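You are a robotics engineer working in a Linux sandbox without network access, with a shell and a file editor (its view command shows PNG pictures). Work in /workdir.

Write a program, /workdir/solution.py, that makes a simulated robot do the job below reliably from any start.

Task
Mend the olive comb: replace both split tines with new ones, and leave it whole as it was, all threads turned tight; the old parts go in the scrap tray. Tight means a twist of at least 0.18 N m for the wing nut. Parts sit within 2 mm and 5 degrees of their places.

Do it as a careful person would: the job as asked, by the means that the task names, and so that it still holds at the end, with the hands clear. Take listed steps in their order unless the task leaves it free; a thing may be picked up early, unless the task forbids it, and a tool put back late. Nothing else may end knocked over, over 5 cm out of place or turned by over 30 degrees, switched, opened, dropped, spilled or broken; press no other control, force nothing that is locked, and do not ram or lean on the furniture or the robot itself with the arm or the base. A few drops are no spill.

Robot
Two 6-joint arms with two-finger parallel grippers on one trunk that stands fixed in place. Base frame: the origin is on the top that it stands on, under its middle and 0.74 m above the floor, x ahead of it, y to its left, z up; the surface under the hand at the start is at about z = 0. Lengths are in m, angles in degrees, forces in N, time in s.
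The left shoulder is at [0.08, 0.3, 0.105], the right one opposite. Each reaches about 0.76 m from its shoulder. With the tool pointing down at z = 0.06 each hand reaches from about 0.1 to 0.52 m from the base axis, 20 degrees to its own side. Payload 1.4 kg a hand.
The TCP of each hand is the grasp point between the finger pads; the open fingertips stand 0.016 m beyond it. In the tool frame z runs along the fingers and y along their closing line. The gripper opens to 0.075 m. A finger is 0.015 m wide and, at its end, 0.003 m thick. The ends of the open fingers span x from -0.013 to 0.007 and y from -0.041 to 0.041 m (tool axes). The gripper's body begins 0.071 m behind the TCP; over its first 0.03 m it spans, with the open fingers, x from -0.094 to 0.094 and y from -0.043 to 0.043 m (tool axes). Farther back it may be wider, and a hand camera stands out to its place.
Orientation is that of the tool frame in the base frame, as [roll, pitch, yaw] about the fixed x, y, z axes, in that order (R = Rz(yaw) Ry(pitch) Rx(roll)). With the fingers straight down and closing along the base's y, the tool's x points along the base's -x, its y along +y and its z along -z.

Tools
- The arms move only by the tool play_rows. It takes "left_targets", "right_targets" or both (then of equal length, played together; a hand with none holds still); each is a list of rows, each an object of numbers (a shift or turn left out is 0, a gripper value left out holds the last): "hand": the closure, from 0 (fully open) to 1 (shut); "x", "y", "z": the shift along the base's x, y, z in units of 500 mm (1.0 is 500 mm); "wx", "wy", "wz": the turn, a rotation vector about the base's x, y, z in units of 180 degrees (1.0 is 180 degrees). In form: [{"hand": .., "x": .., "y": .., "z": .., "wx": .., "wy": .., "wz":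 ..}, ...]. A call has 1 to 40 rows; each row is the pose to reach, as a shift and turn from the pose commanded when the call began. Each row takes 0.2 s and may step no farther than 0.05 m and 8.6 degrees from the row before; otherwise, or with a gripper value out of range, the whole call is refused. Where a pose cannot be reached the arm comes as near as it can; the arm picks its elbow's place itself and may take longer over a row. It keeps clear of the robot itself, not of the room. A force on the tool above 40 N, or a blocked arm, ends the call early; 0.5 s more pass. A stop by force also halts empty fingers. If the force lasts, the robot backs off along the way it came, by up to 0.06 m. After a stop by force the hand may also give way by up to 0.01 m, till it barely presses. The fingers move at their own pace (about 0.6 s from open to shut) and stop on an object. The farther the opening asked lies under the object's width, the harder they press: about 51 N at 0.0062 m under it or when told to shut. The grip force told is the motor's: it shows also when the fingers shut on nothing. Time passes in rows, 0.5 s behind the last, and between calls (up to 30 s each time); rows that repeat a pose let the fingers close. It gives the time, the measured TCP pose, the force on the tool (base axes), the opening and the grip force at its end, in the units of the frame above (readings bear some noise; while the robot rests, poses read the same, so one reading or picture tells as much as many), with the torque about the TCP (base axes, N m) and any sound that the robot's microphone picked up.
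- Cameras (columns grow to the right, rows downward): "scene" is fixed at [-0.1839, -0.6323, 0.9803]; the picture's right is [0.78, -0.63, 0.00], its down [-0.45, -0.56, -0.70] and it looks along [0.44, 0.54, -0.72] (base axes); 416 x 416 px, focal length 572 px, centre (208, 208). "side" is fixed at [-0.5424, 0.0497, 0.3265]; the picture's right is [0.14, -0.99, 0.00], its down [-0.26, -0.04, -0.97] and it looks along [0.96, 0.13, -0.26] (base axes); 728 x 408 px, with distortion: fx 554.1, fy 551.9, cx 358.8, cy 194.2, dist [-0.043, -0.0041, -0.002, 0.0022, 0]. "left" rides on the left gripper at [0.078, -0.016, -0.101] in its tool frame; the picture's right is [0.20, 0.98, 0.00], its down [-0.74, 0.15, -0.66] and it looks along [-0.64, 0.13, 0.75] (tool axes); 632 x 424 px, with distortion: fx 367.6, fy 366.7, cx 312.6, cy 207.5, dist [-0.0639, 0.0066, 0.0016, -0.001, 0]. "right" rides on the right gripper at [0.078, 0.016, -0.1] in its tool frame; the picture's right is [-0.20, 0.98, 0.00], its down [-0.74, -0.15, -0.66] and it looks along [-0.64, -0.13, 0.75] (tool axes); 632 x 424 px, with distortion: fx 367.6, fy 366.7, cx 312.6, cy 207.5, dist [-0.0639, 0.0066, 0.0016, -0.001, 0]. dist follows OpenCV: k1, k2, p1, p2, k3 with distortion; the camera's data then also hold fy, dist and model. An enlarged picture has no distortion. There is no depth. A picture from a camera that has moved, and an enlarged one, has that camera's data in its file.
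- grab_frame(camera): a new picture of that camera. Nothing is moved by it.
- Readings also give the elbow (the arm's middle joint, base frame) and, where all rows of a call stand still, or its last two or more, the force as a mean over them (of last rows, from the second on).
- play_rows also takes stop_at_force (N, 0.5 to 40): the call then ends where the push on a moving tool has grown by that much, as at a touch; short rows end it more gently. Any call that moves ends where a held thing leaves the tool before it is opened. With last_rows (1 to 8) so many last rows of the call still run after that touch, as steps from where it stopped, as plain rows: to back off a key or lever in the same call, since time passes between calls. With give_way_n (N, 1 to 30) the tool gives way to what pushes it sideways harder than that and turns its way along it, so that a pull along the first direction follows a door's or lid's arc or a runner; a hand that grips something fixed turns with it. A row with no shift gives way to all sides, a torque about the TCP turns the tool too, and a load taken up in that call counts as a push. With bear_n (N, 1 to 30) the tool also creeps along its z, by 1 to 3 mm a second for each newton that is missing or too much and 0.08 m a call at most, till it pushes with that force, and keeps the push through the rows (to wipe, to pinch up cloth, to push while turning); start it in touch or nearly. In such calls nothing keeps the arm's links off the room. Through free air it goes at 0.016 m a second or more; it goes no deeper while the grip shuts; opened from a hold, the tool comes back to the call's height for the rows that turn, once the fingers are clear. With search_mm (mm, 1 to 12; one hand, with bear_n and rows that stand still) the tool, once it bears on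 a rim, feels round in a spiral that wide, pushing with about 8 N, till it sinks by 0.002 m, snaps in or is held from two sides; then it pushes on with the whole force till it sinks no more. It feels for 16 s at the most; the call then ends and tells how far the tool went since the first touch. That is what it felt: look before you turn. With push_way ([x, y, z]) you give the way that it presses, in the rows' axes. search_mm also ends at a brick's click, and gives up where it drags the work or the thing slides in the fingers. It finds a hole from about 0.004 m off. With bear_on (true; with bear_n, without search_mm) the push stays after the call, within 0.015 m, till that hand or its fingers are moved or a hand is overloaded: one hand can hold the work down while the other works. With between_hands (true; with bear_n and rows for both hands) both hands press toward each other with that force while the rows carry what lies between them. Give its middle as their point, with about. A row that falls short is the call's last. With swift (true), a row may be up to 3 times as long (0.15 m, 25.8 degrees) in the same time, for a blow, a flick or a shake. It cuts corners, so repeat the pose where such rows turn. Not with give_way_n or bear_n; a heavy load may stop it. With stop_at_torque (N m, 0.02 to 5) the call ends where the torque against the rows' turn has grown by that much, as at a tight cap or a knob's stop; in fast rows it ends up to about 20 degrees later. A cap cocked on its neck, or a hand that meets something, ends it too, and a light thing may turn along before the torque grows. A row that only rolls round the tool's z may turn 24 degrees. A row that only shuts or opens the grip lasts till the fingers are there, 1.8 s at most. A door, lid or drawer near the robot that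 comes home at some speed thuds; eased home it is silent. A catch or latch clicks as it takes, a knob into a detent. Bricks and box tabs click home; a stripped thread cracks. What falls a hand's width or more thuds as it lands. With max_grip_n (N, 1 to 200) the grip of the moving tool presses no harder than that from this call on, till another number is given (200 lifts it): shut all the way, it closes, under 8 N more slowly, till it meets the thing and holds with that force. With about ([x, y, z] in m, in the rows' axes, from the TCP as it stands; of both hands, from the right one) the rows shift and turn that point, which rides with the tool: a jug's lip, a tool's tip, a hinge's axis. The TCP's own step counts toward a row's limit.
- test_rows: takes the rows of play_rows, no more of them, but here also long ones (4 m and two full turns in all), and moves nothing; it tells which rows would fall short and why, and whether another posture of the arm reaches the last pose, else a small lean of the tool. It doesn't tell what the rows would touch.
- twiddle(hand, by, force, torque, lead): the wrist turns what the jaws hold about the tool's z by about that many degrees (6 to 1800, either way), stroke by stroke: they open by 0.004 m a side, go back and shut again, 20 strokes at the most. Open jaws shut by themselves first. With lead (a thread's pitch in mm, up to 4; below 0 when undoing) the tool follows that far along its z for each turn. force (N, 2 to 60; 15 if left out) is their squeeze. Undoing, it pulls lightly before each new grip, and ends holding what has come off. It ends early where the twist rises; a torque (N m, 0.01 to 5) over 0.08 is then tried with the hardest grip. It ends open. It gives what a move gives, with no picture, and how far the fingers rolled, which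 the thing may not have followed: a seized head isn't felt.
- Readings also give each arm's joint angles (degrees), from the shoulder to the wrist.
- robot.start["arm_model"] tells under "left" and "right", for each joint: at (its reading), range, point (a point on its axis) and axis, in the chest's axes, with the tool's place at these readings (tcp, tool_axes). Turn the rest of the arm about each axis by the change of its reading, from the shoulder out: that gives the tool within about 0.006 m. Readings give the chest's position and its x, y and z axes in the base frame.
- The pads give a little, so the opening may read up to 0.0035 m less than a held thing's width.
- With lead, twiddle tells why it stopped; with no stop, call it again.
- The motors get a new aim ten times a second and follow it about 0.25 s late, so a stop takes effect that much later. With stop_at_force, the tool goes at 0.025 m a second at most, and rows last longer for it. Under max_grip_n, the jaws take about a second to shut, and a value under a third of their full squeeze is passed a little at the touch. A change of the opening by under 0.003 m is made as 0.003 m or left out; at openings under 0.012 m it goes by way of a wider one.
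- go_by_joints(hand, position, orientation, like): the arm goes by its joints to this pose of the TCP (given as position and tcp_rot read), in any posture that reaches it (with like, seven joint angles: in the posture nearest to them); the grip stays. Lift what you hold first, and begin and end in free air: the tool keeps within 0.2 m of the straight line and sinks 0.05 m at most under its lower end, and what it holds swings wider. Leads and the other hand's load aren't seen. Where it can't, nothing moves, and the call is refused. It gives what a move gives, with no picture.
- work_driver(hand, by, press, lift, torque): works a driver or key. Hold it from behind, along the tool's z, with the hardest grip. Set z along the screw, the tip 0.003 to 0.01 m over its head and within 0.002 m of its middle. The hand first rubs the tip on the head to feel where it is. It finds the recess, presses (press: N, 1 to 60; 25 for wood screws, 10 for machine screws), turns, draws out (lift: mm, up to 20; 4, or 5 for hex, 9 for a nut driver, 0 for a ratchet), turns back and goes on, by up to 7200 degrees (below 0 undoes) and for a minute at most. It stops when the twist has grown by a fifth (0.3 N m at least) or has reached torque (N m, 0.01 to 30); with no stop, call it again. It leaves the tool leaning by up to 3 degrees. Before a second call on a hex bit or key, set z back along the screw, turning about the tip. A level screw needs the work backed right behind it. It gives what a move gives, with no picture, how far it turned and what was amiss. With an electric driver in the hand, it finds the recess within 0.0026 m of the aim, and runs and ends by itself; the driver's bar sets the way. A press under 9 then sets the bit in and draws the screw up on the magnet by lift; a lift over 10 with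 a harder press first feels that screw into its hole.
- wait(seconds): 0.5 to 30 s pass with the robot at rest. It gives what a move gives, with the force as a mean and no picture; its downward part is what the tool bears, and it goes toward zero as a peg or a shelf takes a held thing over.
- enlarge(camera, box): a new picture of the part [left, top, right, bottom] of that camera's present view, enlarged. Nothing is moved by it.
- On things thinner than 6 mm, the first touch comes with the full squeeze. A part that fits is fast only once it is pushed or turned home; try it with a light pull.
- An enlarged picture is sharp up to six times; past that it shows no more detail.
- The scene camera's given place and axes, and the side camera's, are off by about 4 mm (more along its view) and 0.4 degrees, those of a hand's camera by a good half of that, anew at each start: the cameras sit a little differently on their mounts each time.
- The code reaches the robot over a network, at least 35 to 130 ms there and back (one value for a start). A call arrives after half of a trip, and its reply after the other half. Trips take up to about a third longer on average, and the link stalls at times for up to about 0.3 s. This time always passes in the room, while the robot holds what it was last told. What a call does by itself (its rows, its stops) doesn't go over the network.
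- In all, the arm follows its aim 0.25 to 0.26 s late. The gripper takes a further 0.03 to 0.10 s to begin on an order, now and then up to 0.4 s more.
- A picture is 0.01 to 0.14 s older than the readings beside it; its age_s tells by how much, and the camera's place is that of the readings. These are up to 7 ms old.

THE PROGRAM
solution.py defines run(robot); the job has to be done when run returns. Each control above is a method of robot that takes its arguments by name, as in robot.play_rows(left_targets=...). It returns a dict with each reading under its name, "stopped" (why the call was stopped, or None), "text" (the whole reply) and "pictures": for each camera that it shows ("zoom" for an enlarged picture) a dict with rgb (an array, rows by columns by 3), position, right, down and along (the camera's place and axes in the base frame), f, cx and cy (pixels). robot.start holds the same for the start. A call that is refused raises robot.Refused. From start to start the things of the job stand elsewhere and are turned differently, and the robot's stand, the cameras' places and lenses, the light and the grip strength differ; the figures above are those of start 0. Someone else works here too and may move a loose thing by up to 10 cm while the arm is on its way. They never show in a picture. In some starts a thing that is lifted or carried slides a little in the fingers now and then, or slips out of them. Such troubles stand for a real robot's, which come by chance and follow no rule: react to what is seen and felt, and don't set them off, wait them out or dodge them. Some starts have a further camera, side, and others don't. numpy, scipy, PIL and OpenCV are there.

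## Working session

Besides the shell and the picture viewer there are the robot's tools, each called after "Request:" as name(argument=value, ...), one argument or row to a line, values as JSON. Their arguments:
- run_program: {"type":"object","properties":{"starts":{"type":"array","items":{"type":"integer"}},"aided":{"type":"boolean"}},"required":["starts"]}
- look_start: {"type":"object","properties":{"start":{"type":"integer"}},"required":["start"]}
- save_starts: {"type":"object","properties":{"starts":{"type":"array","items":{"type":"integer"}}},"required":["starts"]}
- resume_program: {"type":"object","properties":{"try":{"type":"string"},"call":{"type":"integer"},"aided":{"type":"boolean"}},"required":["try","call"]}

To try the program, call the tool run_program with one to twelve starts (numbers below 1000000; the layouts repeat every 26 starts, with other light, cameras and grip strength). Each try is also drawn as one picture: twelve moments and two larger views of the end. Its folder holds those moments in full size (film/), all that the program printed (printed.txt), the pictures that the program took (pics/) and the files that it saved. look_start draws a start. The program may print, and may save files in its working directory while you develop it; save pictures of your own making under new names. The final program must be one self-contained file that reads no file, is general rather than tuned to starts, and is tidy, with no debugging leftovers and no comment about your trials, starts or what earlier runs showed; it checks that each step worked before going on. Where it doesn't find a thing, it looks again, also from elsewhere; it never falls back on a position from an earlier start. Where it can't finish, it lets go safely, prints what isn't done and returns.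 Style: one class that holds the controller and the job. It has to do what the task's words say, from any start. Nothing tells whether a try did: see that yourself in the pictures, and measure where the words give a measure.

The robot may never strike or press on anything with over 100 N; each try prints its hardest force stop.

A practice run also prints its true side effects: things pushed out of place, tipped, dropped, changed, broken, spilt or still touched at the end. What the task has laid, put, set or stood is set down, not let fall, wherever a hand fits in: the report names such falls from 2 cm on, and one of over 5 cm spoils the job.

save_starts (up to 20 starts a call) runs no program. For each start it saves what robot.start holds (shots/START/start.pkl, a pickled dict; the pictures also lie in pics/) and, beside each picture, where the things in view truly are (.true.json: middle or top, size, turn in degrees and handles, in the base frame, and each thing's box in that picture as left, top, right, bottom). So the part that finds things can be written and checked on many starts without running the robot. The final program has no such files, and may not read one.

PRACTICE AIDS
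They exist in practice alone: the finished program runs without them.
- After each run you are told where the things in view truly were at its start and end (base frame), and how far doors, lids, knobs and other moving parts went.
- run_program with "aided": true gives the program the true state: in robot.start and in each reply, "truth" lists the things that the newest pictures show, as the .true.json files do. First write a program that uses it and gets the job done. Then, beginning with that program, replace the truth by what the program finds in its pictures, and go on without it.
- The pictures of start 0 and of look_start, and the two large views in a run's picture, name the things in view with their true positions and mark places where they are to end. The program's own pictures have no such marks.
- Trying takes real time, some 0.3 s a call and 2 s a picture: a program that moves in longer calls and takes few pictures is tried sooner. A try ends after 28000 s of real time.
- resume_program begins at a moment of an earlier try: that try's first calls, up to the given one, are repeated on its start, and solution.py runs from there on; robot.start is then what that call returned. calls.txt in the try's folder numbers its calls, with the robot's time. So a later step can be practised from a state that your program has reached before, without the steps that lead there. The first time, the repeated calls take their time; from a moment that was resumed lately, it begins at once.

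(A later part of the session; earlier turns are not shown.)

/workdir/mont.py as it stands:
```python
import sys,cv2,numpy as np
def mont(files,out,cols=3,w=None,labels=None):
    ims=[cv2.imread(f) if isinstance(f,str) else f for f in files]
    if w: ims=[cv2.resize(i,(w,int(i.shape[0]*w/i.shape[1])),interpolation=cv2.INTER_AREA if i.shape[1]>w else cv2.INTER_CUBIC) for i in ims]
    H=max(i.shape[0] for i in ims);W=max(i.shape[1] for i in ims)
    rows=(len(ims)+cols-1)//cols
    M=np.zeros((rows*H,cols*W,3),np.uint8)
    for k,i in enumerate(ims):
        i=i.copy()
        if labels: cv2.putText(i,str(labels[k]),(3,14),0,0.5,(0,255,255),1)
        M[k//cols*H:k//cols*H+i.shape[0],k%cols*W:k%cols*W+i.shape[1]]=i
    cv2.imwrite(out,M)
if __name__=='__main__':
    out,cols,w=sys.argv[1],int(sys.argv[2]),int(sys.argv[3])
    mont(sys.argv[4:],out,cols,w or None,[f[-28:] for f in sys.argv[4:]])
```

```bash
cd /workdir && cat nu.py && ls runs/057_start694 && ls runs/057_start694/pics | head -50 && head -40 runs/057_start694/calls.txt | cut -c1-160 && cat runs/057_start694/printed.txt
```

```text
import pickle,json,time,sys
exec(''.join(open('/workdir/src/%s.py'%f).read() for f in('a_geom','b_shapes','c_vision','d_robot','e_sight','f_job')))
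from mont import mont
np.set_printoptions(precision=2,suppress=True,linewidth=200)
def paint(view,scale=1):
    im=cv2.resize(np.clip(view.image[...,::-1],0,255).astype(np.uint8),None,fx=scale,fy=scale)
    for P,w in getattr(view,'marks',[]):
        for p,t in zip(((P+.5)*scale-.5)*16,w): cv2.circle(im,(int(p[0]),int(p[1])),14,(255,255,0) if t>.4 else (255,0,255),-1,cv2.LINE_AA,4)
    return im
def wire(im,view,solids,T,col=(0,0,255),scale=1):
    for s in solids:
        for a,b in zip(s.starts,s.ends): cv2.line(im,*[tuple((project(view,apply(inv(view.pose)@T,p))*scale).astype(int).tolist()) for p in(a,b)],col,1,cv2.LINE_AA)
def truth(s):
    t=json.load(open(f'/workdir/shots/{s}/pics/000_scene.true.json'))['things']; o={}
    P=lambda x:planar(x['centre'][0]*1000,x['centre'][1]*1000,x['yaw'])
    for x in t:
        if 'centre' in x:
            k={'keeper bar':'comb','scrap tray':'tray','leaflet':'leaflet'}.get(x['name'])
            if k: o[k]=P(x)
    o['block']=flatten(np.mean([P(x) for x in t if x['name']=='tine' and abs(x['centre'][2]-.054)<.002],0)); return o
def offline(s):
    m=CombMender(Record(start=pickle.load(open(f'/workdir/shots/{s}/start.pkl','rb')))); m.note=lambda *a:None
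    for k,T in truth(s).items(): m.things[k].place=T
    return m
import glob
def replay(run,n):
    """the model and view as they were at a look"""
    d,=glob.glob(f'/workdir/runs/{run}'); k=pickle.load(open(f'{d}/k/{n:04d}.pkl','rb')); s=int(d.split('start')[-1])
    m=CombMender(Record(start=pickle.load(open(f'/workdir/shots/{s%26}/start.pkl','rb')))); m.note=lambda *a:None; m.keep=lambda v:None
    for a,b in k['things'].items(): m.things[a].__dict__.update(b.__dict__)
    m.arms,m.state=k['arms'],k['state']; cam=k['camera']; m.truth=k['truth']
    pic=dict(k['pic'],rgb=cv2.imdecode(k['pic']['rgb'],1)); m.robot.enlarge=lambda **a:{'pictures':{'zoom':pic}}; m.whites[cam]=k['white']
    return m,m.look(cam)
def shot(run,n):
    """a picture of a run without the dev log, as a view"""
    d,=glob.glob(f'/workdir/runs/{run}'); p=json.load(open(f'{d}/pics/{n:03d}_zoom.json')); p['rgb']=cv2.imread(f'{d}/pics/{n:03d}_zoom.png')[...,::-1].copy()
    v=make_view(p,camera_pose(p)); v.cover=[]; return v
def shots(run):
    d,=glob.glob(f'/workdir/runs/{run}')
    return sorted((int(f.split('/')[-1].split('_')[0]),camera_pose(json.load(open(f)))) for f in glob.glob(f'{d}/pics/*_zoom.json'))
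calls.txt
film
film.png
pics
printed.txt
solution.py
000_left.json
000_left.png
000_right.json
000_right.png
000_scene.json
000_scene.png
000_side.json
000_side.png
001_zoom.json
001_zoom.png
002_zoom.json
002_zoom.png
003_zoom.json
003_zoom.png
004_zoom.json
004_zoom.png
005_zoom.json
005_zoom.png
006_zoom.json
006_zoom.png
007_zoom.json
007_zoom.png
014_zoom.json
014_zoom.png
015_zoom.json
015_zoom.png
018_zoom.json
018_zoom.png
019_zoom.json
019_zoom.png
021_zoom.json
021_zoom.png
022_zoom.json
022_zoom.png
025_zoom.json
025_zoom.png
026_zoom.json
026_zoom.png
028_zoom.json
028_zoom.png
031_zoom.json
031_zoom.png
034_zoom.json
034_zoom.png
041_zoom.json
041_zoom.png
043_zoom.json
043_zoom.png
049_zoom.json
049_zoom.png
1 0.1 s enlarge
2 0.3 s enlarge
3 1.5 s enlarge
4 1.9 s enlarge
5 2.0 s enlarge
6 2.3 s enlarge
7 2.4 s enlarge
8 3.6 s go_by_joints
9 5.0 s play_rows
10 6.2 s play_rows
11 7.1 s go_by_joints
12 10.3 s play_rows
13 10.4 s enlarge
14 10.6 s enlarge
15 15.1 s play_rows
16 15.2 s enlarge
17 15.4 s enlarge
18 17.8 s play_rows
19 17.9 s enlarge
20 18.1 s enlarge
21 20.3 s play_rows
22 20.4 s enlarge
23 20.7 s enlarge
24 23.5 s play_rows
25 23.6 s enlarge
26 27.5 s play_rows
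27 27.6 s enlarge
28 60.6 s play_rows
29 60.7 s enlarge
30 62.3 s play_rows
31 63.8 s play_rows
32 66.2 s play_rows
33 67.2 s play_rows
34 68.6 s play_rows
35 68.7 s enlarge
36 70.2 s play_rows
37 70.3 s enlarge
38 72.2 s play_rows
39 73.2 s play_rows
40 79.0 s play_rows
Trouble: the left hand cannot get into place
Trouble: the first spare is not where it was
Trouble: the bar is not where it was
Trouble: the left arm fell short: stopped in row 5 (left hand): the held thing left the tool; the commanded pose is now the measured one
Trouble: the fingers do not hold the bar
Trouble: the left arm fell short: stopped in row 37 (left hand): the held thing left the tool; the commanded pose is now the measured one
Trouble: the comb is not where it was
Trouble: cannot find the comb
Trouble: cannot find the comb
Trouble: cannot find the comb
Trouble: cannot find the comb
Trouble: cannot find the comb
Trouble: cannot find the comb
Trouble: cannot find the comb
Not done: put the comb back in its place, and all that follows.
```

```bash
cd /workdir && cat src/c_vision.py
```

```text
# ------------------------------------------------------------------------------------ vision
# A "part" is a list of solids with its pose; a model is a list of parts in the model's frame.


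def camera_pose(picture):
    pose = move(*np.array(picture["position"]) * 1000)
    left, _, right = np.linalg.svd(np.c_[picture["right"], picture["down"], picture["along"]])
    pose[:3, :3] = left @ right
    return pose


def make_view(picture, pose, white=None):
    """An undistorted picture with its colour features; pose is that of its camera."""
    rgb, focal = picture["rgb"], picture["f"]
    centre = np.array([picture["cx"], picture["cy"]]) - 0.5
    if "dist" in picture:
        lens, plain = (np.array([(focal, 0, centre[0]), (0, fy, centre[1]), (0, 0, 1)])
                       for fy in (picture["fy"], focal))
        rgb = cv2.undistort(rgb, lens, np.array(picture["dist"], float), None, plain)
    image = rgb.astype(np.float32)
    smooth = cv2.GaussianBlur(image, (0, 0), 0.7)
    logs = np.log(smooth + 12)
    features = np.dstack([logs[..., 0] - logs[..., 1], logs[..., 2] - logs[..., 1],
                          np.log(smooth.mean(2) + 25)])
    sample = features[::4, ::4].reshape(-1, 3)
    sample = sample[(sample[:, 2] > 4.3) & (np.abs(sample[:, :2] - [0.1, -0.1]).max(1) < 0.3)]
    if white is None or len(sample) > features[::4, ::4, 0].size / 3:
        white = np.median(sample[:, :2], 0) if len(sample) else np.zeros(2, np.float32)
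    features[..., :2] -= white
    return Record(image=image, features=features, white=white, focal=focal, centre=centre,
                  pose=pose, size=np.array(rgb.shape[1::-1]), maps={},
                  shown=np.ones(rgb.shape[:2], np.uint8))


def hide(view, spheres):
    """Mark the pixels that these spheres cover as telling nothing."""
    seen = apply(inv(view.pose), spheres[:, :3])
    for point, radius in zip(seen, spheres[:, 3]):
        if point[2] > radius + 20:
            size = max(radius, 5) * view.focal * norm(point) / point[2] ** 2
            cv2.circle(view.shown, project(view, point).astype(int).tolist(), int(size) + 1, 0, -1)


def project(view, points):
    """Pixels of points given in the camera's frame."""
    return points[..., :2] / np.maximum(points[..., 2:], 1) * view.focal + view.centre


def rays_of(view, pixels):
    rays = np.concatenate([(pixels - view.centre) / view.focal, np.ones((len(pixels), 1))], 1)
    return rays / norm(rays, axis=1, keepdims=True)


def sample_at(image, pixels):
    pixels = pixels.astype(np.float32)
    return cv2.remap(image, pixels[..., 0], pixels[..., 1], cv2.INTER_LINEAR,
                     borderMode=cv2.BORDER_REPLICATE)


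def cast(parts, rays):
    """Range, material and normal of what each ray from the camera meets first."""
    reach, normal = np.full(len(rays), np.inf), np.zeros((len(rays), 3))
    material = np.zeros(len(rays), int)
    for solids, pose in parts:
        eye, local = inv(pose)[:3, 3], rays @ pose[:3, :3]
        for solid in solids:
            to_middle = solid.middle - eye
            near = np.flatnonzero((local @ to_middle) ** 2
                                  > to_middle @ to_middle - solid.radius ** 2)
            if len(near):
                slope = local[near] @ solid.normals.T + 1e-12
                crossing = (solid.levels - solid.normals @ eye) / slope
                entries = np.where(slope < 0, crossing, -np.inf)
                entry, leave = entries.max(1), np.where(slope > 0, crossing, np.inf).min(1)
                hit = (entry > 0) & (entry < leave) & (entry < reach[near])
                reach[near[hit]], material[near[hit]] = entry[hit], solid.material
                normal[near[hit]] = solid.normals[entries[hit].argmax(1)] @ pose[:3, :3].T
    return reach, material, normal


def outline(view, model, pose, others=(), gap=5, side=2.0, margin=4):
    """Points on the model's visible edges, with the materials on either side of each."""
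    points, tangents, owners = [], [], []
    for solids, place in model:
        eye = inv(pose @ place)[:3, 3]
        for solid in solids:
            facing, (f, g) = solid.normals @ eye > solid.levels, solid.faces
            sharp = (solid.normals[f] * solid.normals[g]).sum(1) < 0.75
            shown = (facing[f] != facing[g]) | (facing[f] & sharp)
            starts, spans = solid.starts[shown], (solid.ends - solid.starts)[shown]
            scale = view.focal / max(norm(solid.middle - eye), 50)
            ends = np.r_[0, np.cumsum(norm(spans, axis=1))]
            marks = np.arange(gap / 2, ends[-1] * scale, gap) / scale
            edge = np.searchsorted(ends, marks) - 1
            units = spans[edge] / norm(spans[edge], axis=1, keepdims=True)
            points.append(apply(place, starts[edge] + (marks - ends[edge])[:, None] * units))
            tangents.append(units @ place[:3, :3].T)
            owners.append(np.full(len(edge), solid.material))
    points, tangents, owners = np.vstack(points), np.vstack(tangents), np.concatenate(owners)
    seen = apply(pose, points)
    pixels = project(view, seen)
    run = project(view, seen + 0.1 * tangents @ pose[:3, :3].T) - pixels
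    length = norm(run, axis=1)
    keep = ((seen[:, 2] > 20) & (pixels > margin).all(1) & (pixels < view.size - margin).all(1)
            & (length * seen[:, 2] > 0.03 * view.focal))
    points, seen, pixels, owners = points[keep], seen[keep], pixels[keep], owners[keep]
    normals = run[keep, ::-1] * [1, -1] / length[keep, None]
    parts = [(solids, pose @ place) for solids, place in model] + list(others)
    probes = np.vstack([pixels - side * normals, pixels + side * normals, pixels])
    reach, material, facing = (np.split(v, 3) for v in cast(parts, rays_of(view, probes)))
    before, after = material[:2]
    keep = ((reach[2] > norm(seen, axis=1) - 1) & (before != HIDDEN) & (after != HIDDEN)
            & ((before != after) | ((facing[0] * facing[1]).sum(1) < 0.6))
            & ((before == owners) | (after == owners)))
    keep &= view.shown[tuple(np.clip(pixels, 0, view.size - 1).astype(int).T[::-1])] > 0
    if (owners == FINGER).all():
        keep &= before != after
    return Record(points=points[keep], pixels=pixels[keep], normals=normals[keep],
                  before=before[keep], after=after[keep])


def edge_slopes(view, pose, edges):
    """How far each edge point moves across its edge for a small motion of the model."""
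    seen = apply(pose, edges.points)
    inward = -(edges.normals * seen[:, :2]).sum(1) / seen[:, 2]
    slopes = np.c_[edges.normals, inward] * view.focal / seen[:, 2:] @ pose[:3, :3]
    return np.c_[slopes, np.cross(edges.points, slopes) * RAD]


def edge_candidates(view, edges, reach):
    """Offsets and merits of the four best steps in the picture across each edge point."""
    step = max(0.5, reach / 16)
    offsets, width = np.arange(-reach, reach + 1e-6, step), max(1.0, step * 1.2)
    across = edges.normals[:, None]

    def strip(image, where):
        pixels = edges.pixels[:, None] + where[..., None] * across
        return sum(sample_at(image, pixels + k * across[..., ::-1] * [1, -1])
                   for k in (-1.2, 0, 1.2)) / 3

    change, wide = (strip(view.features, offsets + w) - strip(view.features, offsets - w)
                    for w in (width, width + 1.2))
    wanted = TINTS[edges.after] - TINTS[edges.before]
    size = norm(wanted, axis=1)
    tinted = ((size > 0.2) & (edges.before != HOLE) & (edges.after != HOLE))[:, None]
    agreement = (wide[..., :2] * wanted[:, None]).sum(2) / np.maximum(size, 0.2)[:, None] ** 2
    brighter = np.isin(edges.before, (HOLE, FINGER)) * 1.0 - np.isin(edges.after, (HOLE, FINGER))
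    gate = np.where(tinted, np.clip(3 * agreement, 0.03, 1),
                    np.where(brighter[:, None] * change[..., 2] < 0, 0.05, 0.5))
    strength = norm(change * [0.7, 0.7, 1], axis=2)
    peak = np.zeros_like(strength, bool)
    peak[:, 1:-1] = (strength[:, 1:-1] > strength[:, :-2]) & (strength[:, 1:-1] >= strength[:, 2:])
    merit = peak * gate * strength ** 2 / (strength ** 2 + 0.0064) * np.minimum(0.6 + strength, 1)
    best = np.argsort(-merit, 1)[:, :4]
    # An edge lies where the plain picture is half-way between its two sides.
    around = np.linspace(-2, 2, 9) * width
    profile = strip(view.image, (offsets[best][..., None] + around).reshape(len(best), -1))
    rise = np.diff(profile.reshape(len(best), 4, 9, 3), axis=2)
    weight = np.maximum((rise * rise[:, :, 2:6].sum(2, keepdims=True)).sum(3), 0) ** 2 + 1e-9
    centred = (weight * (around[1:] + around[:-1]) / 2).sum(2) / weight.sum(2)
    return offsets[best] + centred, np.take_along_axis(merit, best, 1)


def fit(sights, prior, cov, start=None, reaches=(14, 7, 3)):
    """Pull a model onto the edges in pictures; sights are (view, model, others).

    Poses are in the camera's frame. Gives the pose, its covariance and the share of edges met.
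    """
    pose, stiffness = prior if start is None else start, inv(cov)
    for reach in reaches:
        found = []
        for view, model, others in sights:
            edges = outline(view, model, pose, others, side=np.clip(reach / 4, 1.5, 3))
            if len(edges.points) >= 12:
                found.append((*edge_candidates(view, edges, reach), edge_slopes(view, pose, edges)))
                view.edges = edges  # DEV
        if not found:
            return Record(pose=pose, cov=cov, quality=0.0, count=0)
        offsets, merits, slopes = (np.vstack(column) for column in zip(*found))
        motion, drift = np.zeros(6), to_vector(inv(prior) @ pose)
        for blur in (*np.geomspace(reach * 0.6, max(0.6, reach * 0.12), 10), 0.9):
            misses = offsets - (slopes @ motion)[:, None]
            pulls = merits * np.exp(-0.5 * (misses / blur) ** 2)
            miss = (pulls * misses).sum(1) / (pulls.sum(1) + 1e-9)
            trust = pulls.sum(1) / (pulls.sum(1) + 0.15)
            weighted = slopes.T * trust / (3 * blur) ** 2
            normal = weighted @ slopes + stiffness
            motion += np.linalg.solve(normal, weighted @ miss - stiffness @ (motion + drift))
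        pose = pose @ from_vector(motion)
    if len(sights) == 1:  # DEV
        view.marks = getattr(view, "marks", []) + [(edges.pixels + edges.normals * (slopes @ motion)[:, None], trust)]  # DEV
    return Record(pose=pose, cov=inv(normal), quality=trust.mean(), count=len(trust))


def best_of(matches):
    """Of rival matches, the one that the picture bears out most."""
    return max(matches, key=lambda found: (found.good, (found.quality - 0.4) * found.count ** 0.4))


def colour_maps(view, blur):
    """For each material, how much every pixel looks like it."""
    if blur not in view.maps:
        tint, light = view.features[..., :2], view.features[..., 2]
        size = norm(tint, axis=2) + 1e-6
        maps = np.zeros((len(TINTS),) + light.shape, np.float32)
        for material, width, least, most in ((WOOD, 0.3, 0.4, 2.3), (GREEN, 0.65, 0.15, 9),
                                             (ORANGE, 0.22, 0.4, 9), (BRASS, 0.4, 0.3, 9),
                                             (BROWN, 0.35, 0.4, 2.3)):
            full = norm(TINTS[material])
            angle = np.arccos(np.clip(tint @ TINTS[material] / full / size, -1, 1))
            maps[material] = (np.exp(-0.5 * (angle / width) ** 2)
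                              * np.clip((size / full - least) / 0.25, 0, 1)
                              * np.clip((most - size / full) / 0.6, 0, 1))
        dull, bright = np.percentile(light, [35, 96])
        maps[WHITE] = (np.clip((light - dull) / max(bright - dull, 0.4), 0, 1) ** 2
                       * np.clip((0.35 - size) / 0.15, 0, 1))
        steps = np.hypot(cv2.Sobel(light, -1, 1, 0), cv2.Sobel(light, -1, 0, 1))
        maps[STEEL] = np.clip(steps / 0.5 - 0.2, 0, 1) * np.clip((0.4 - size) / 0.15, 0, 1)
        view.maps[blur] = np.array([cv2.GaussianBlur(m, (0, 0), blur) for m in maps])
    return view.maps[blur]


def search(sight, prior, cov, rng):
    """A coarse pose near the prior, by trying many against the picture's colours."""
    view, model, others = sight
    motion, scatter, stiffness = np.zeros(6), cov, inv(cov)
    for blur, count in ((6, 3000), (4, 900), (2, 900), (2, 500)):
        pose = prior @ from_vector(motion)
        edges = outline(view, model, pose, others, gap=9, margin=-60 if blur == 6 else 0)
        keep = np.flatnonzero(edges.before != edges.after)
        if len(keep) < 8:
            break
        keep = keep[::len(keep) // 150 + 1]
        maps = colour_maps(view, blur)
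        tries = np.vstack([motion, rng.multivariate_normal(motion, scatter, count)])
        pixels = project(view, apply(prior @ from_vector(tries), edges.points[keep]))
        score = -0.01 * len(keep) ** 0.5 * (tries @ stiffness * tries).sum(1)
        for sign in (-1, 1):
            at = np.rint(pixels + sign * 5 * edges.normals[keep]).astype(int)
            inside = ((at >= 0) & (at < view.size)).all(2)
            x, y = np.moveaxis(np.clip(at, 0, view.size - 1), -1, 0)
            contrast = maps[edges.after[keep], y, x] - maps[edges.before[keep], y, x]
            score += sign * (inside * contrast).sum(1)
        best = tries[np.argsort(-score)[:12]]
        motion, scatter = best[0], np.cov(best.T) * 0.25 + scatter * 0.06
    return prior @ from_vector(motion)


def locate(view, points, allowed, rng, count=5):
    """The scores and places (x, y, yaw) on the table at which probes best match a picture."""
    maps = colour_maps(view, 1.5 if view.pose[2, 3] > 600 else 3)
    materials, weights, to_camera = points[:, 3].astype(int), points[:, 4], inv(view.pose)

    def scores(places):
        seen = apply(to_camera @ planar(*places.T), points[:, :3])
        at = np.rint(project(view, seen)).astype(int)
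        x, y = np.moveaxis(np.clip(at, 0, view.size - 1), -1, 0)
        known = ((at >= 0) & (at < view.size)).all(2) & (seen[..., 2] > 40) & (view.shown[y, x] > 0)
        return np.where(known, maps[materials, y, x], 0.25) @ weights

    # Each try lays one probe, turned at random, on a pixel of its colour.
    tries = []
    for material in np.unique(materials):
        odds = ((maps[material] * view.shown).astype(float) ** 2).ravel() + 1e-9
        y, x = np.unravel_index(rng.choice(len(odds), 6000, p=odds / odds.sum()), view.shown.shape)
        rays = rays_of(view, np.c_[x, y]) @ view.pose[:3, :3].T
        probe = rng.choice(points[(materials == material) & (weights > 0), :3], len(x))
        reach = (probe[:, 2] - view.pose[2, 3]) / np.minimum(rays[:, 2], -1e-3)
        yaw = rng.uniform(-180, 180, len(x))
        origin = (view.pose[:3, 3] + reach[:, None] * rays
                  - (spin("z", yaw)[:, :3, :3] @ probe[..., None])[..., 0])
        tries.append(np.c_[origin[:, :2], yaw])
    tries = np.vstack(tries)
    tries = tries[allowed(tries)]
    size = norm(points[:, :2], axis=1).max()
    scale = np.array([1, 1, 1.5 / size / RAD]) * (4 + size / 15)
    found, first = [], np.concatenate([scores(part) for part in np.array_split(tries, 60)])
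    while len(tries) and len(found) < 3 * count:
        place = tries[first.argmax()]
        apart = norm(np.c_[tries[:, :2] - place[:2], wrap(tries[:, 2] - place[2])] / scale, axis=1)
        tries, first = tries[apart > 3], first[apart > 3]
        for width in (1, 0.7, 0.4, 0.2):
            near = np.vstack([place, place + rng.normal(0, width, (50, 3)) * scale])
            merit = scores(near)
            place = near[merit.argmax()]
        found.append((merit.max(), place))
    best = []
    for merit, place in sorted(found, key=lambda item: -item[0]):
        if all(norm(np.r_[place[:2] - other[:2], wrap(place[2] - other[2])] / scale) > 1.5
               for _, other in best):
            best.append((merit, place))
    return best[:count]


def disc(radius):
    return cv2.getStructuringElement(cv2.MORPH_ELLIPSE, [2 * int(radius) + 3] * 2)


def colour_layer(view, parts, material, rng):
    """For every third pixel, how much it shows a material rather than the known parts behind it.

    Also gives the ranges beyond which the pixels tell nothing, and rays through that colour.
    """
    y, x = np.mgrid[1:view.size[1]:3, 1:view.size[0]:3]
    rays = rays_of(view, np.c_[x.ravel(), y.ravel()])
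    reach, known = (layer.reshape(x.shape) for layer in cast(parts, rays)[:2])
    per_mm = view.focal / view.pose[2, 3] / 3
    if material == WHITE:  # has no tint to go by, but is narrow and lighter than all round it
        ridges = cv2.morphologyEx(view.features[y, x, 2], cv2.MORPH_TOPHAT, disc(9 * per_mm))
        colour, alike = np.clip(3 * ridges - 0.5, 0, 1), known != TABLE
    else:
        contrast = TINTS[material] - TINTS[known]
        share = (((view.features[y, x, :2] - TINTS[known]) * contrast).sum(2)
                 / (contrast ** 2).sum(2).clip(0.05))
        unlike = np.where(known == TABLE, 1, np.clip(2.5 * share - 0.75, 0, 1))
        colour, alike = colour_maps(view, 1.5)[material][y, x] * unlike, known == material
    alike = cv2.dilate(np.uint8(alike), disc((5 if material == WHITE else 2) * per_mm))
    reach = np.where(alike | (view.shown[y, x] == 0), 0, reach + 4)
    colour = cv2.GaussianBlur(colour, (0, 0), 1)
    odds = (colour.astype(float) ** 3 * (reach > 80)).ravel() + 1e-9
    return view, colour, reach, rng.choice(rays, 4000, p=odds / odds.sum())


def tines_in_tray(view, tray):
    """How many long streaks of bare wood the tray's floor shows."""
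    y, x = np.mgrid[-73:74, -58:59]
    floor, eye = np.dstack([x, y, 0 * x + 10]), (inv(tray) @ view.pose)[:3, 3]
    at_rim = floor + (eye - floor) * 18 / (eye[2] - 10)
    pixels = project(view, apply(inv(view.pose) @ tray, floor))
    covered = cast(view.cover, rays_of(view, pixels.reshape(-1, 2)))[1].reshape(x.shape) > 0
    within = np.maximum(abs(at_rim), abs(floor))[..., :2] < [57, 72]
    shown = (within & (pixels > 0) & (pixels < view.size)).all(2) & ~covered
    tints = cv2.GaussianBlur(sample_at(view.features, pixels), (0, 0), 1.5)
    yellow = cv2.morphologyEx(tints[..., 0] - tints[..., 1], cv2.MORPH_TOPHAT, disc(9))
    light = tints[..., 2] > np.median(tints[..., 2]) - 0.3
    wood, ways = shown * light * np.clip(20 * yellow - 0.5, 0, 1), spin("z", range(0, 180, 5))

    def streak(image, middle, way, length, value, width):
        ends = np.rint(middle + np.outer([-0.5, 0.5], length * way[:2, 0]))
        return cv2.line(image, *ends.astype(int).tolist(), value, width)

    kernels = [streak(np.zeros((81, 81), np.float32), 40, way, 80, 1, 3) for way in ways]
    for count in range(4):
        shares = np.array([cv2.filter2D(wood, -1, kernel, borderType=cv2.BORDER_CONSTANT)
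                           / kernel.sum() for kernel in kernels])
        if shares.max() < 0.36:
            break
        way, row, column = np.unravel_index(shares.argmax(), shares.shape)
        streak(wood, [column, row], ways[way], 120, 0, 21)
    return count


def trace(layers, solids, rest, loose, rng):
    """Poses in which a part fills the pixels of its colour in the layers of several views.

    It lies on the table in the attitude rest or, if loose, anyhow and maybe on other things.
    """
    points = np.vstack([rng.dirichlet(np.full(len(solid.starts), 1 / len(solid.starts)),
                                      int(3 * solid.radius ** 0.7)) @ solid.starts
                        for solid in solids if solid.material == solids[0].material])
    resting = apply(rest, points)
    middle, size = (resting.min(0) + resting.max(0)) / 2, np.ptp(points, axis=0).max()
    freedom = np.array([1, 1, loose, 1, loose, loose])

    def poses(tries):
        x, y, z, yaw, pitch, roll = tries.T
        turn = spin("z", yaw) @ spin("y", pitch) @ spin("x", roll)
        return move(x, y, z + middle[2]) @ turn @ move(*-middle) @ rest

    def scores(tries, fine):
        """How many points lie on the colour and, if fine, how much of the colour on points."""
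        placed = apply(poses(tries), points)
        total = len(layers) * (np.minimum(placed[..., 2].min(1) + 2, 0) / 20 - tries[:, 2] / 1500)
        for view, colour, reach, rays in layers:
            seen = apply(inv(view.pose), placed)
            at, ranges = (project(view, seen) // 3).astype(int), norm(seen, axis=2)
            inside = np.clip(at, 0, np.array(colour.shape[::-1]) - 1)
            x, y = np.moveaxis(inside, -1, 0)
            told = (at == inside).all(2) & (ranges < reach[y, x])
            total += np.where(told, colour[y, x], 0.25).mean(1)
            if fine:
                nearest = (seen / ranges[..., None] @ rays[:70].T).max(1)
                apart = np.arccos(nearest.clip(max=1)) * ranges[:, :1]
                total += np.exp(-apart ** 2 / size).mean(1)
        return total

    # Each try lays one of the part's points on the ray through a pixel of its colour.
    found = []
    for view, _, _, rays in layers:
        rays, count = rays @ view.pose[:3, :3].T, len(rays)
        tries = freedom * np.c_[np.zeros((count, 2)), 100 * rng.random(count) ** 3,
                                rng.normal(0, [360, 25, 360], (count, 3))]
        point = apply(poses(tries), rng.choice(points, (count, 1)))[:, 0] - view.pose[:3, 3]
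        tries[:, :2] = (point[:, 2:] / np.minimum(rays[:, 2:], -1e-3) * rays - point)[:, :2]
        found.append(tries[np.argsort(-scores(tries, False))[:10]])
    found = np.vstack(found)
    for width in np.geomspace(1.5, 0.12, 14):
        steps = rng.normal(0, [3, 3, 3, 400 / size, 400 / size, 25], (20, len(found), 6))
        near = np.concatenate([[found], found + steps * width * freedom])
        merits = np.array([scores(tries, True) for tries in near])
        found = near[merits.argmax(0), np.arange(len(found))]
    best, placed = [], apply(poses(found), points)
    for index in np.argsort(-merits.max(0)):
        if all(cdist(placed[index], kept).min(1).mean() > size ** 0.5 / 2 for kept in placed[best]):
            best.append(index)
    found = found[best[:3]]
    end_for_end = found * [1, 1, 1, 1, -1, 1] + [0, 0, 0, 180, 0, 0]
    return [*poses(found), *poses(end_for_end)]
```

```bash
cd /workdir && P=runs/057_start694/pics && python3 mont.py v/a.png 4 420 $P/001_zoom.png $P/002_zoom.png $P/003_zoom.png $P/004_zoom.png $P/005_zoom.png $P/006_zoom.png $P/007_zoom.png $P/015_zoom.png $P/019_zoom.png $P/022_zoom.png $P/026_zoom.png $P/028_zoom.png && grep -n "comb" src/b_shapes.py | head -30
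```

```text
8:TINE_PLACES = (-60, -36, -12, 12, 36, 60)  # along the comb, from the middle of its head
164:LOAD_SPACE = np.array([(0, 0, 55, 125, 20, 55, 0)])  # holds all that the comb or the block carries
```

View /workdir/v/a.png

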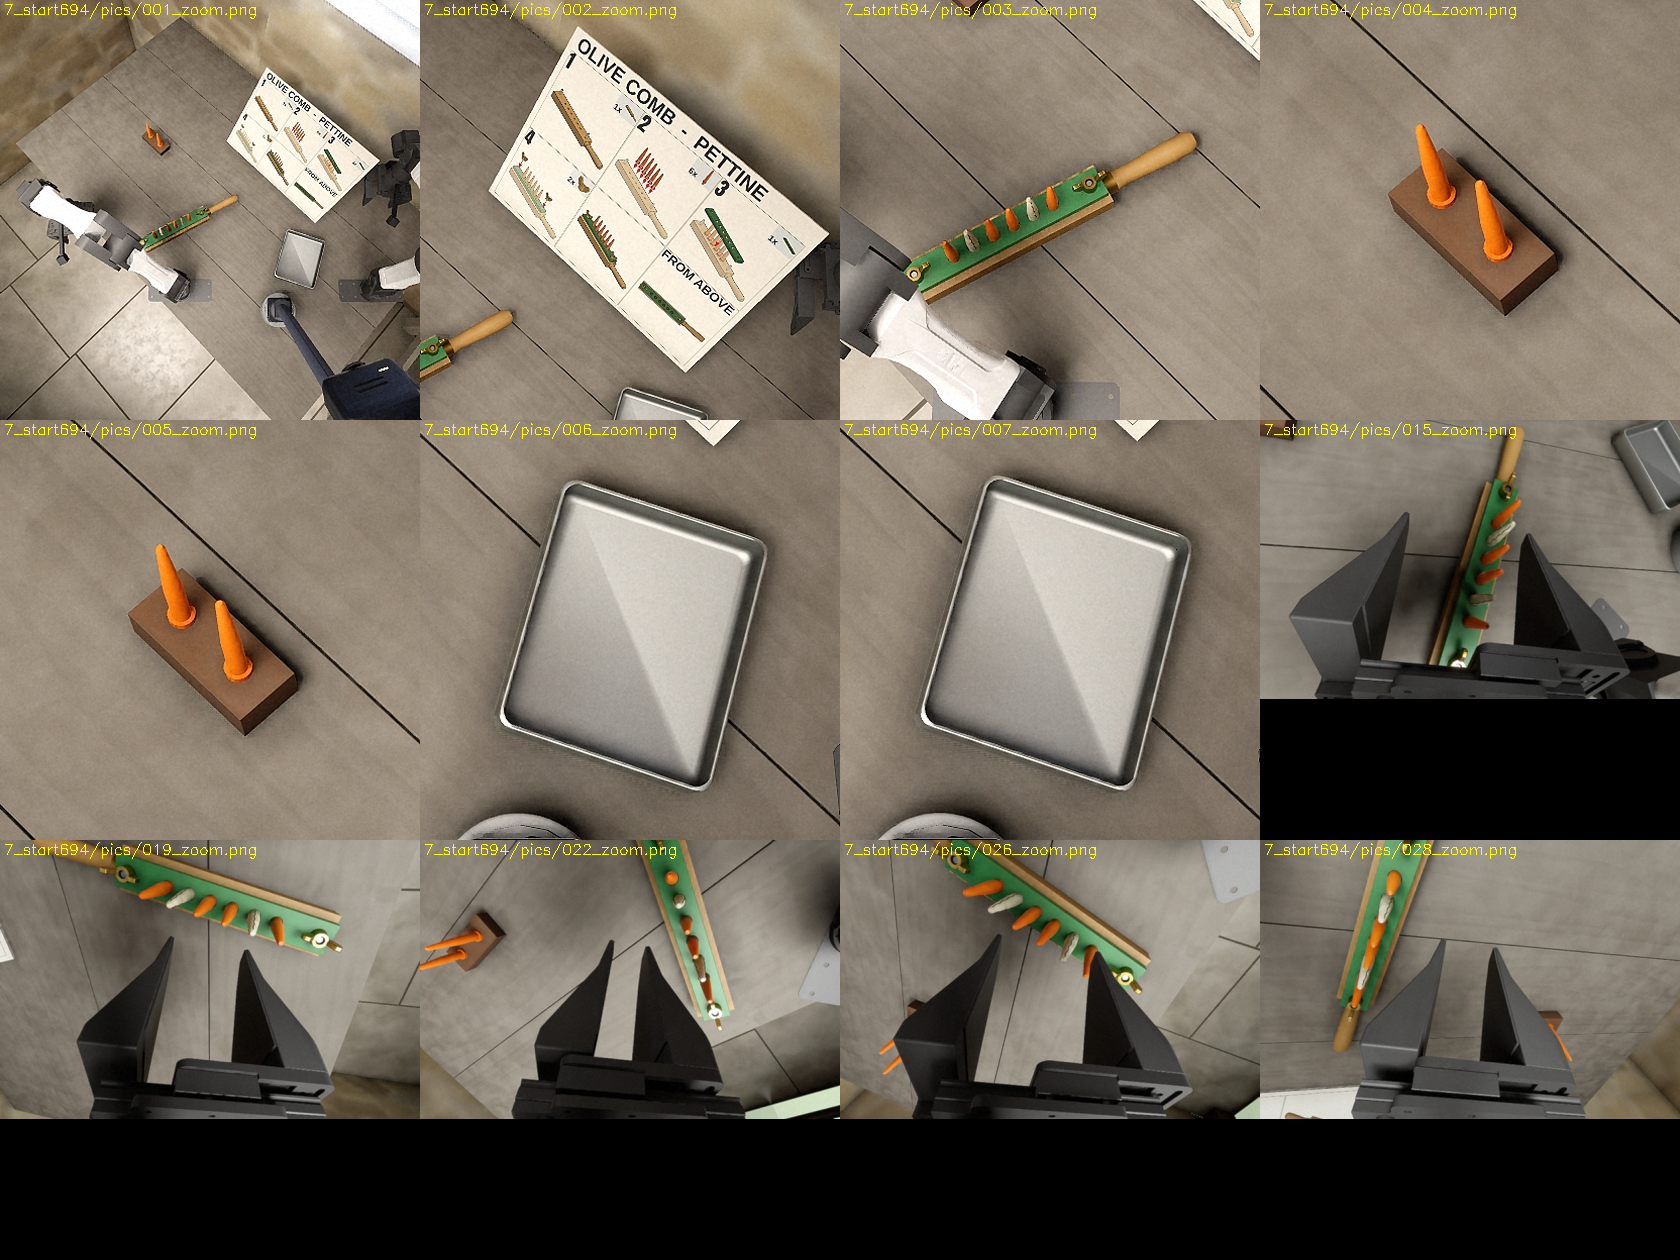

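```bash
cd /workdir && sed -n 1,120p src/d_robot.py
```

```text
# --------------------------------------------------------------------------------- the robot

NUTS = ("first nut", "second nut")
SPARES = ("first spare", "second spare")
NUT_NIP, NUT_OPENING, NUT_LIFT = 9, 23, 27
HOLD_DOWN = 25  # N on a nut that is being tightened, so that the comb does not turn with it
TIGHT = 0.37  # N m read at the wrist; about 0.1 of it is the joints' friction and noise
DIRECTIONS = np.arange(-180, 180, 6.0)
OWN_BODY = "meet the robot"  # in the robot's reply when it keeps an arm off its own body


def as_rows(start, poses):
    """Poses as the robot's rows: shifts and turns from start."""
    steps = difference(start, poses) / [500, 500, 500, 180, 180, 180]
    return [dict(zip(("x", "y", "z", "wx", "wy", "wz"), step.tolist())) for step in steps]


def way_to_hold(turns, opening, widths, grips, rest=EYE, goals=EYE[None], lift=45):
    """A way to hold a kind of part.

    The turns leave the part looking the same. The fingers come with this opening and shut to
    within these widths; grips are the tool's poses on the part, the best first. So held, the part
    is lifted by lift off the table and lies there as in rest; let go as in one of the goals, it
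    comes to lie the right way up.
    """
    return Record(turns=turns, opening=opening, widths=widths, grips=list(grips), rest=rest,
                  goals=goals, lift=lift)


def shallow_grips(frame, heights, tilts):
    """Grips on a frame that take it with the very tips of the fingers."""
    return (frame @ grip_pose(*grid(heights, tilts)) @ move(z=-1.5)).reshape(-1, 4, 4)


TINE_TURNS, HALF_TURNS = spin("z", np.arange(0, 360, 15.0)), spin("z", [0, 180])
BAR_TURNS = np.vstack([HALF_TURNS, HALF_TURNS @ move(z=11.8) @ spin("x", 180)])
ALONG_BAR = move(np.array([[0], [-45], [45]]))
LYING_GRIPS = shallow_grips(EYE, [43, 34, 60], [90, 70, 110, 50, 25, -70, -90, -110])
HANDLING = {
    "tine": way_to_hold(TINE_TURNS, 20, (5, 13.5), [
        *grip_pose(*np.transpose([(66, 10), (66, 20), (66, 0), (64, 30), (66, -15), (58, 40)])),
        *shallow_grips(EYE, [43], [52, 58, 64, -58]), *LYING_GRIPS], LYING),
    "split": way_to_hold(TINE_TURNS, 20, (5, 13.5), [
        *grip_pose(*np.transpose([(60, 52), (43, 50), (62, 40), (64, 28), (66, 12)])),
        *LYING_GRIPS, *shallow_grips(EYE, [43], [58, 125])], LYING),
    "nut": way_to_hold(HALF_TURNS, 29, (13.5, 18), grip_pose(NUT_NIP, [0, 8, 15, 22, 30])),
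    "bar": way_to_hold(EYE[None], 48, (30, 36), [
        turn @ grip for grip in grip_pose(7, [0, 8, 15, -10, -20]) for turn in HALF_TURNS]),
}
# The ways to hold a part that has fallen, in the order in which they are tried.
FALLEN = {
    "nut": [way_to_hold(HALF_TURNS, NUT_OPENING, (13.5, 18),
                        shallow_grips(EYE, [7], [0, 15, -15, 30, -30])),
            way_to_hold(spin("z", [0, 10, -10, 19, -19, 180, 170, -170, 161, -161]), 50, (34, 42),
                        shallow_grips(spin("z", 90), [17], np.arange(-180, 180, 4)),
                        rest=move(z=14) @ spin("x", 122),
                        goals=(move(z=[0, 5, 5, 8, 8, 18, 18, 19, 19])
                               @ spin("x", [0, 28, -28, 20, -20, 30, -30, 36, -36])))],
    "bar": [way_to_hold(BAR_TURNS, 44, (30, 36),
                        shallow_grips(ALONG_BAR, [7], [0, 15, -15]), lift=84),
            way_to_hold(BAR_TURNS, 26, (9, 14),
                        shallow_grips(ALONG_BAR @ move(z=6) @ spin("x", -90), [10], [0, 15, -15]),
                        rest=move(z=17) @ spin("x", 90),
                        goals=move(z=22) @ spin("x", [55, -55]), lift=84)],
}
FALLEN["tine"] = FALLEN["split"] = [
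    way_to_hold(TINE_TURNS, 18, (5, 13.5), LYING_GRIPS, LYING, LYING @ HALF_TURNS, 60)]


class CombMender:
    """Keeps a model of the things on the table, and mends the comb with it.

    A thing's place is given in the frame of its parent: another thing, a hand, or None for the
    table. Its place is None while it has not been found. Steps raise RuntimeError when they fail.
    """

    def __init__(self, robot):
        self.robot, self.state = robot, robot.start
        self.lenses, self.whites = dict(robot.start["pictures"]), {}
        self.rng = np.random.default_rng(0)
        self.arms = {}
        for hand in SIDES:
            mount = inv(self.reading(hand)) @ camera_pose(self.lenses[hand])
            self.arms[hand] = Record(offsets=np.zeros(6), base=BASES[hand], given_mount=mount,
                                     mount=mount, aim=self.reading(hand), aim_known=False,
                                     lag=LAG, sag=np.zeros(6), lead=np.zeros(6), calibrated=False,
                                     parked=False, barred=[])
        self.free_space = np.vstack([self.arm_spheres(hand) for hand in SIDES])
        parts = [("leaflet", "leaflet", None, None), ("comb", "body", None, None),
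                 ("block", "block", None, None), ("tray", "tray", None, None),
                 ("bar", "bar", "comb", move(z=BAR_SEAT))]
        parts += [(name, "nut", "comb", move(x, 0, NUT_SEAT)) for name, x in zip(NUTS, STUD_PLACES)]
        parts += [(name, "tine", "block", move(x, 0, SPARE_SEAT))
                  for name, x in zip(SPARES, SPARE_PLACES)]
        parts += [(f"tine {number}", "tine", "comb", move(x, 0, TINE_SEAT))
                  for number, x in enumerate(TINE_PLACES, 1)]
        self.things = {name: Record(kind=kind, parent=parent, place=place, seats={parent: place},
                                    rest=EYE, hold=None)
                       for name, kind, parent, place in parts}
        self.orange, self.split, self.lost = {}, {}, {}
        self.home, self.leaflet_doubt = None, 20
        self.variety = 0  # how much chance sways a choice; it grows while a step keeps failing

    # ---- the model

    def reading(self, hand):
        pose = move(*np.array(self.state[hand + "_position"]) * 1000)
        pose[:3, :3] = Rotation.from_euler("xyz", self.state[hand + "_tcp_rot"], True).as_matrix()
        return pose

    def joints(self, hand):
        return inverse(BASES[hand], self.reading(hand)) + self.arms[hand].offsets

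    def posture(self, hand, poses):
        return inverse(self.arms[hand].base, poses)

    def tool(self, hand, joints):
        return forward(self.arms[hand].base, joints)
```

```bash
cd /workdir && sed -n 1,135p src/b_shapes.py
```

```text
# ------------------------------------------------------------------------------------ shapes

TABLE, WOOD, GREEN, ORANGE, WHITE, BRASS, STEEL, HOLE, BROWN, FINGER, HIDDEN = range(11)
# Each material's log(red / green) and log(blue / green), less those of the table.
TINTS = np.array([(0, 0), (0.17, -0.36), (-0.75, -0.35), (0.62, -1.2), (-0.05, -0.02),
                  (0.15, -0.85), (-0.1, 0.12), (0, 0), (0.32, -0.2), (-0.03, 0.08), (0, 0)])

TINE_PLACES = (-60, -36, -12, 12, 36, 60)  # along the comb, from the middle of its head
STUD_PLACES = (-105, 105)
SPARE_PLACES = (-25, 25)
TINE_SEAT, BAR_SEAT, NUT_SEAT, STUD_TOP = 12, 30, 41.7, 51  # heights over the table
THREAD_END = 49.5  # the height at which a nut leaves its thread
SPARE_SEAT, TRAY_FLOOR = 8, 4
PEG, TINE_LENGTH, PITCH = 14, 92, 1.25
LYING = move(z=6.3) @ spin("y", 94.5) @ move(z=-46)  # a tine on the table
# The attitudes in which a part can come to rest on the table, with its length along x.
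RESTS = {"tine": [LYING], "split": [LYING], "bar": [EYE, move(z=17) @ spin("x", 90)],
         "nut": (move(z=[0, 21.9, 14, 8.7, 8.7]) @ spin("x", [0, 180, 122, 90, 90])
                 @ spin("z", [0, 0, 0, 16, -16]))}
FAR = 30  # gaps wider than this are not told apart


def loft(lower, upper, material):
    """The convex solid between two like polygons, as face planes and edges."""
    lower, upper = np.asarray(lower, float), np.asarray(upper, float)
    n = len(lower)
    i, j = np.arange(n), (np.arange(n) + 1) % n
    corners = np.vstack([lower, upper])
    middle = corners.mean(0)
    caps = [np.cross(end[n // 3] - end[0], end[-(n // 3)] - end[0]) for end in (lower, upper)]
    normals = np.vstack([np.cross(upper[j] - lower, upper - lower[j]), *caps])
    on_face = np.vstack([(lower + upper + lower[j] + upper[j]) / 4, lower[0], upper[0]])
    normals *= (np.sign(((on_face - middle) * normals).sum(1)) / norm(normals, axis=1))[:, None]
    return Record(normals=normals, levels=(normals * on_face).sum(1), material=material,
                  starts=np.vstack([corners, lower]), ends=np.vstack([lower[j], upper[j], upper]),
                  faces=(np.r_[i, i, i], np.r_[i * 0 + n, i * 0 + n + 1, (i - 1) % n]),
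                  middle=middle, radius=norm(corners - middle, axis=1).max())


def rectangle(x0, x1, y0, y1, z):
    return np.array([(x0, y0, z), (x1, y0, z), (x1, y1, z), (x0, y1, z)], float)


def cuboid(half_x, half_y, z0, z1, material):
    return loft(*(rectangle(-half_x, half_x, -half_y, half_y, z) for z in (z0, z1)), material)


def lathe(profile, material, pose=EYE):
    """Solids of revolution about a pose's z, from pairs of radius and height."""
    angles = np.arange(32) * np.pi / 16
    rings = [apply(pose, np.c_[1.003 * r * np.cos(angles), 1.003 * r * np.sin(angles),
                               np.full(32, z)]) for r, z in profile]
    return [loft(rings[k], rings[k + 1], material) for k in range(len(rings) - 1)
            if profile[k + 1][1] > profile[k][1]]


def holes(radius, top, places):
    return [lathe([(radius, top - 1), (radius, top + 0.02)], HOLE, move(x))[0] for x in places]


def finger_solids(opening):
    solids = []
    for side in (-1, 1):
        pad = side * opening / 2
        cuts = [rectangle(back, front, pad + side * inner, pad + side * outer, z)
                for z, back, front, inner, outer in FINGER_SECTIONS]
        solids += [loft(a, b, FINGER) for a, b in zip(cuts, cuts[1:])]
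    return solids


def hand_cover(opening):
    """Solids a little larger than what a hand's camera sees of its own gripper."""
    solids = [loft(*(rectangle(-100, 14, -65, 65, z) for z in (-100, -60)), HIDDEN)]
    for side in (-1, 1):
        inner, pad = side * (opening / 2 - 1), side * opening / 2
        solids.append(loft(rectangle(-8, 8, inner, pad + 4.5 * side, 17),
                           rectangle(-85, 9, inner, pad + 26 * side, -62), HIDDEN))
    return solids


def border(half_x, half_y):
    along = np.linspace(-0.9, 0.9, 7)
    sides = [np.c_[along * half_x, np.full(7, half_y)], np.c_[np.full(7, half_x), along * half_y]]
    return np.vstack(sides + [-side for side in sides])


def probes(inside, outside, material, weight, pose):
    """Rows of a point, a material and how much it counts for or against a thing to see it there."""
    return np.vstack([np.c_[apply(pose, np.c_[points, np.zeros(len(points))]),
                            np.full((len(points), 2), (material, share * weight / len(points)))]
                      for points, share in ((inside, 1), (outside, -1))])


def patch(half_x, half_y, around, material, weight, pose):
    inside = np.stack(grid(np.linspace(-0.9, 0.9, 7), np.linspace(-0.8, 0.8, 4)), -1)
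    return probes(inside * [half_x, half_y], border(half_x + around, half_y + around),
                  material, weight, pose)


def box_spheres(boxes):
    """Spheres that fill rounded boxes."""
    spheres = []
    for box in boxes:
        axes = [np.linspace(mid - half, mid + half, int(np.ceil(half / 5)) + 1)
                for mid, half in zip(box[:3], box[3:6])]
        spheres.append(np.stack(grid(*axes, [box[6]]), -1))
    return np.vstack(spheres)


def make_shapes():
    """For each kind of thing: solids to see it by, boxes to keep clear of, probes to find it by.

    A box is a row of its middle, its half sizes and a radius that swells and rounds it.
    """
    along = move(z=13.3) @ spin("y", 90)
    body = [cuboid(122, 24, 0, 26, WOOD), *holes(4.3, 26, TINE_PLACES),
            *lathe([(12.3, 122), (12.3, 135)], BRASS, along),
            *lathe([(10.5, 135), (10.5, 147), (12, 175), (12, 230), (8, 238)], WOOD, along)]
    for x in STUD_PLACES:
        body += lathe([(4, 26), (4, 50), (3.3, STUD_TOP)], STEEL, move(x))
    bar = [cuboid(119.9, 16.9, 0.1, 11.7, GREEN), *holes(6.8, 11.7, TINE_PLACES),
           *holes(4.6, 11.7, STUD_PLACES)]
    tine = [(3, 0), (4, 2), (4, PEG), (8.5, PEG), (8.5, 18), (6, 18), (6, 46.6), (2.83, 89.4),
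            (1.55, TINE_LENGTH)]
    tine_boxes = [(0, 0, 27, 0, 0, 21, 6), (0, 0, 16, 6.5, 6.5, 0, 2), (0, 0, 56, 0, 0, 10, 5.2),
                  (0, 0, 73, 0, 0, 8, 4), (0, 0, 85, 0, 0, 4, 3)]
    wing = np.array([(6, 0), (19.5, 13.2), (19.7, 17), (19, 21.2), (12.7, 21.9), (6, 9.9)])
    nut = lathe([(8.7, 0), (7.5, 12.1)], BRASS) + holes(4.25, 12.1, [0])
    nut += [loft(*(np.c_[side * wing[:, 0], np.full(6, y), wing[:, 1]] for y in (-2.4, 2.4)), BRASS)
            for side in (-1, 1)]
    rim = [(0, side * 78, 14, 64, 1, 13, 1) for side in (-1, 1)]
    rim += [(side * 63, 0, 14, 1, 79, 13, 1) for side in (-1, 1)]
    board = loft(rectangle(-210, 210, -97, -94, 1), rectangle(-210, 210, 52, 55, 264), WHITE)
    steps = [(0, -86 + 0.567 * z, z, 200, 0, 0, 12) for z in range(8, 265, 12)]
    upright = move(z=52) @ spin("y", 90)
```

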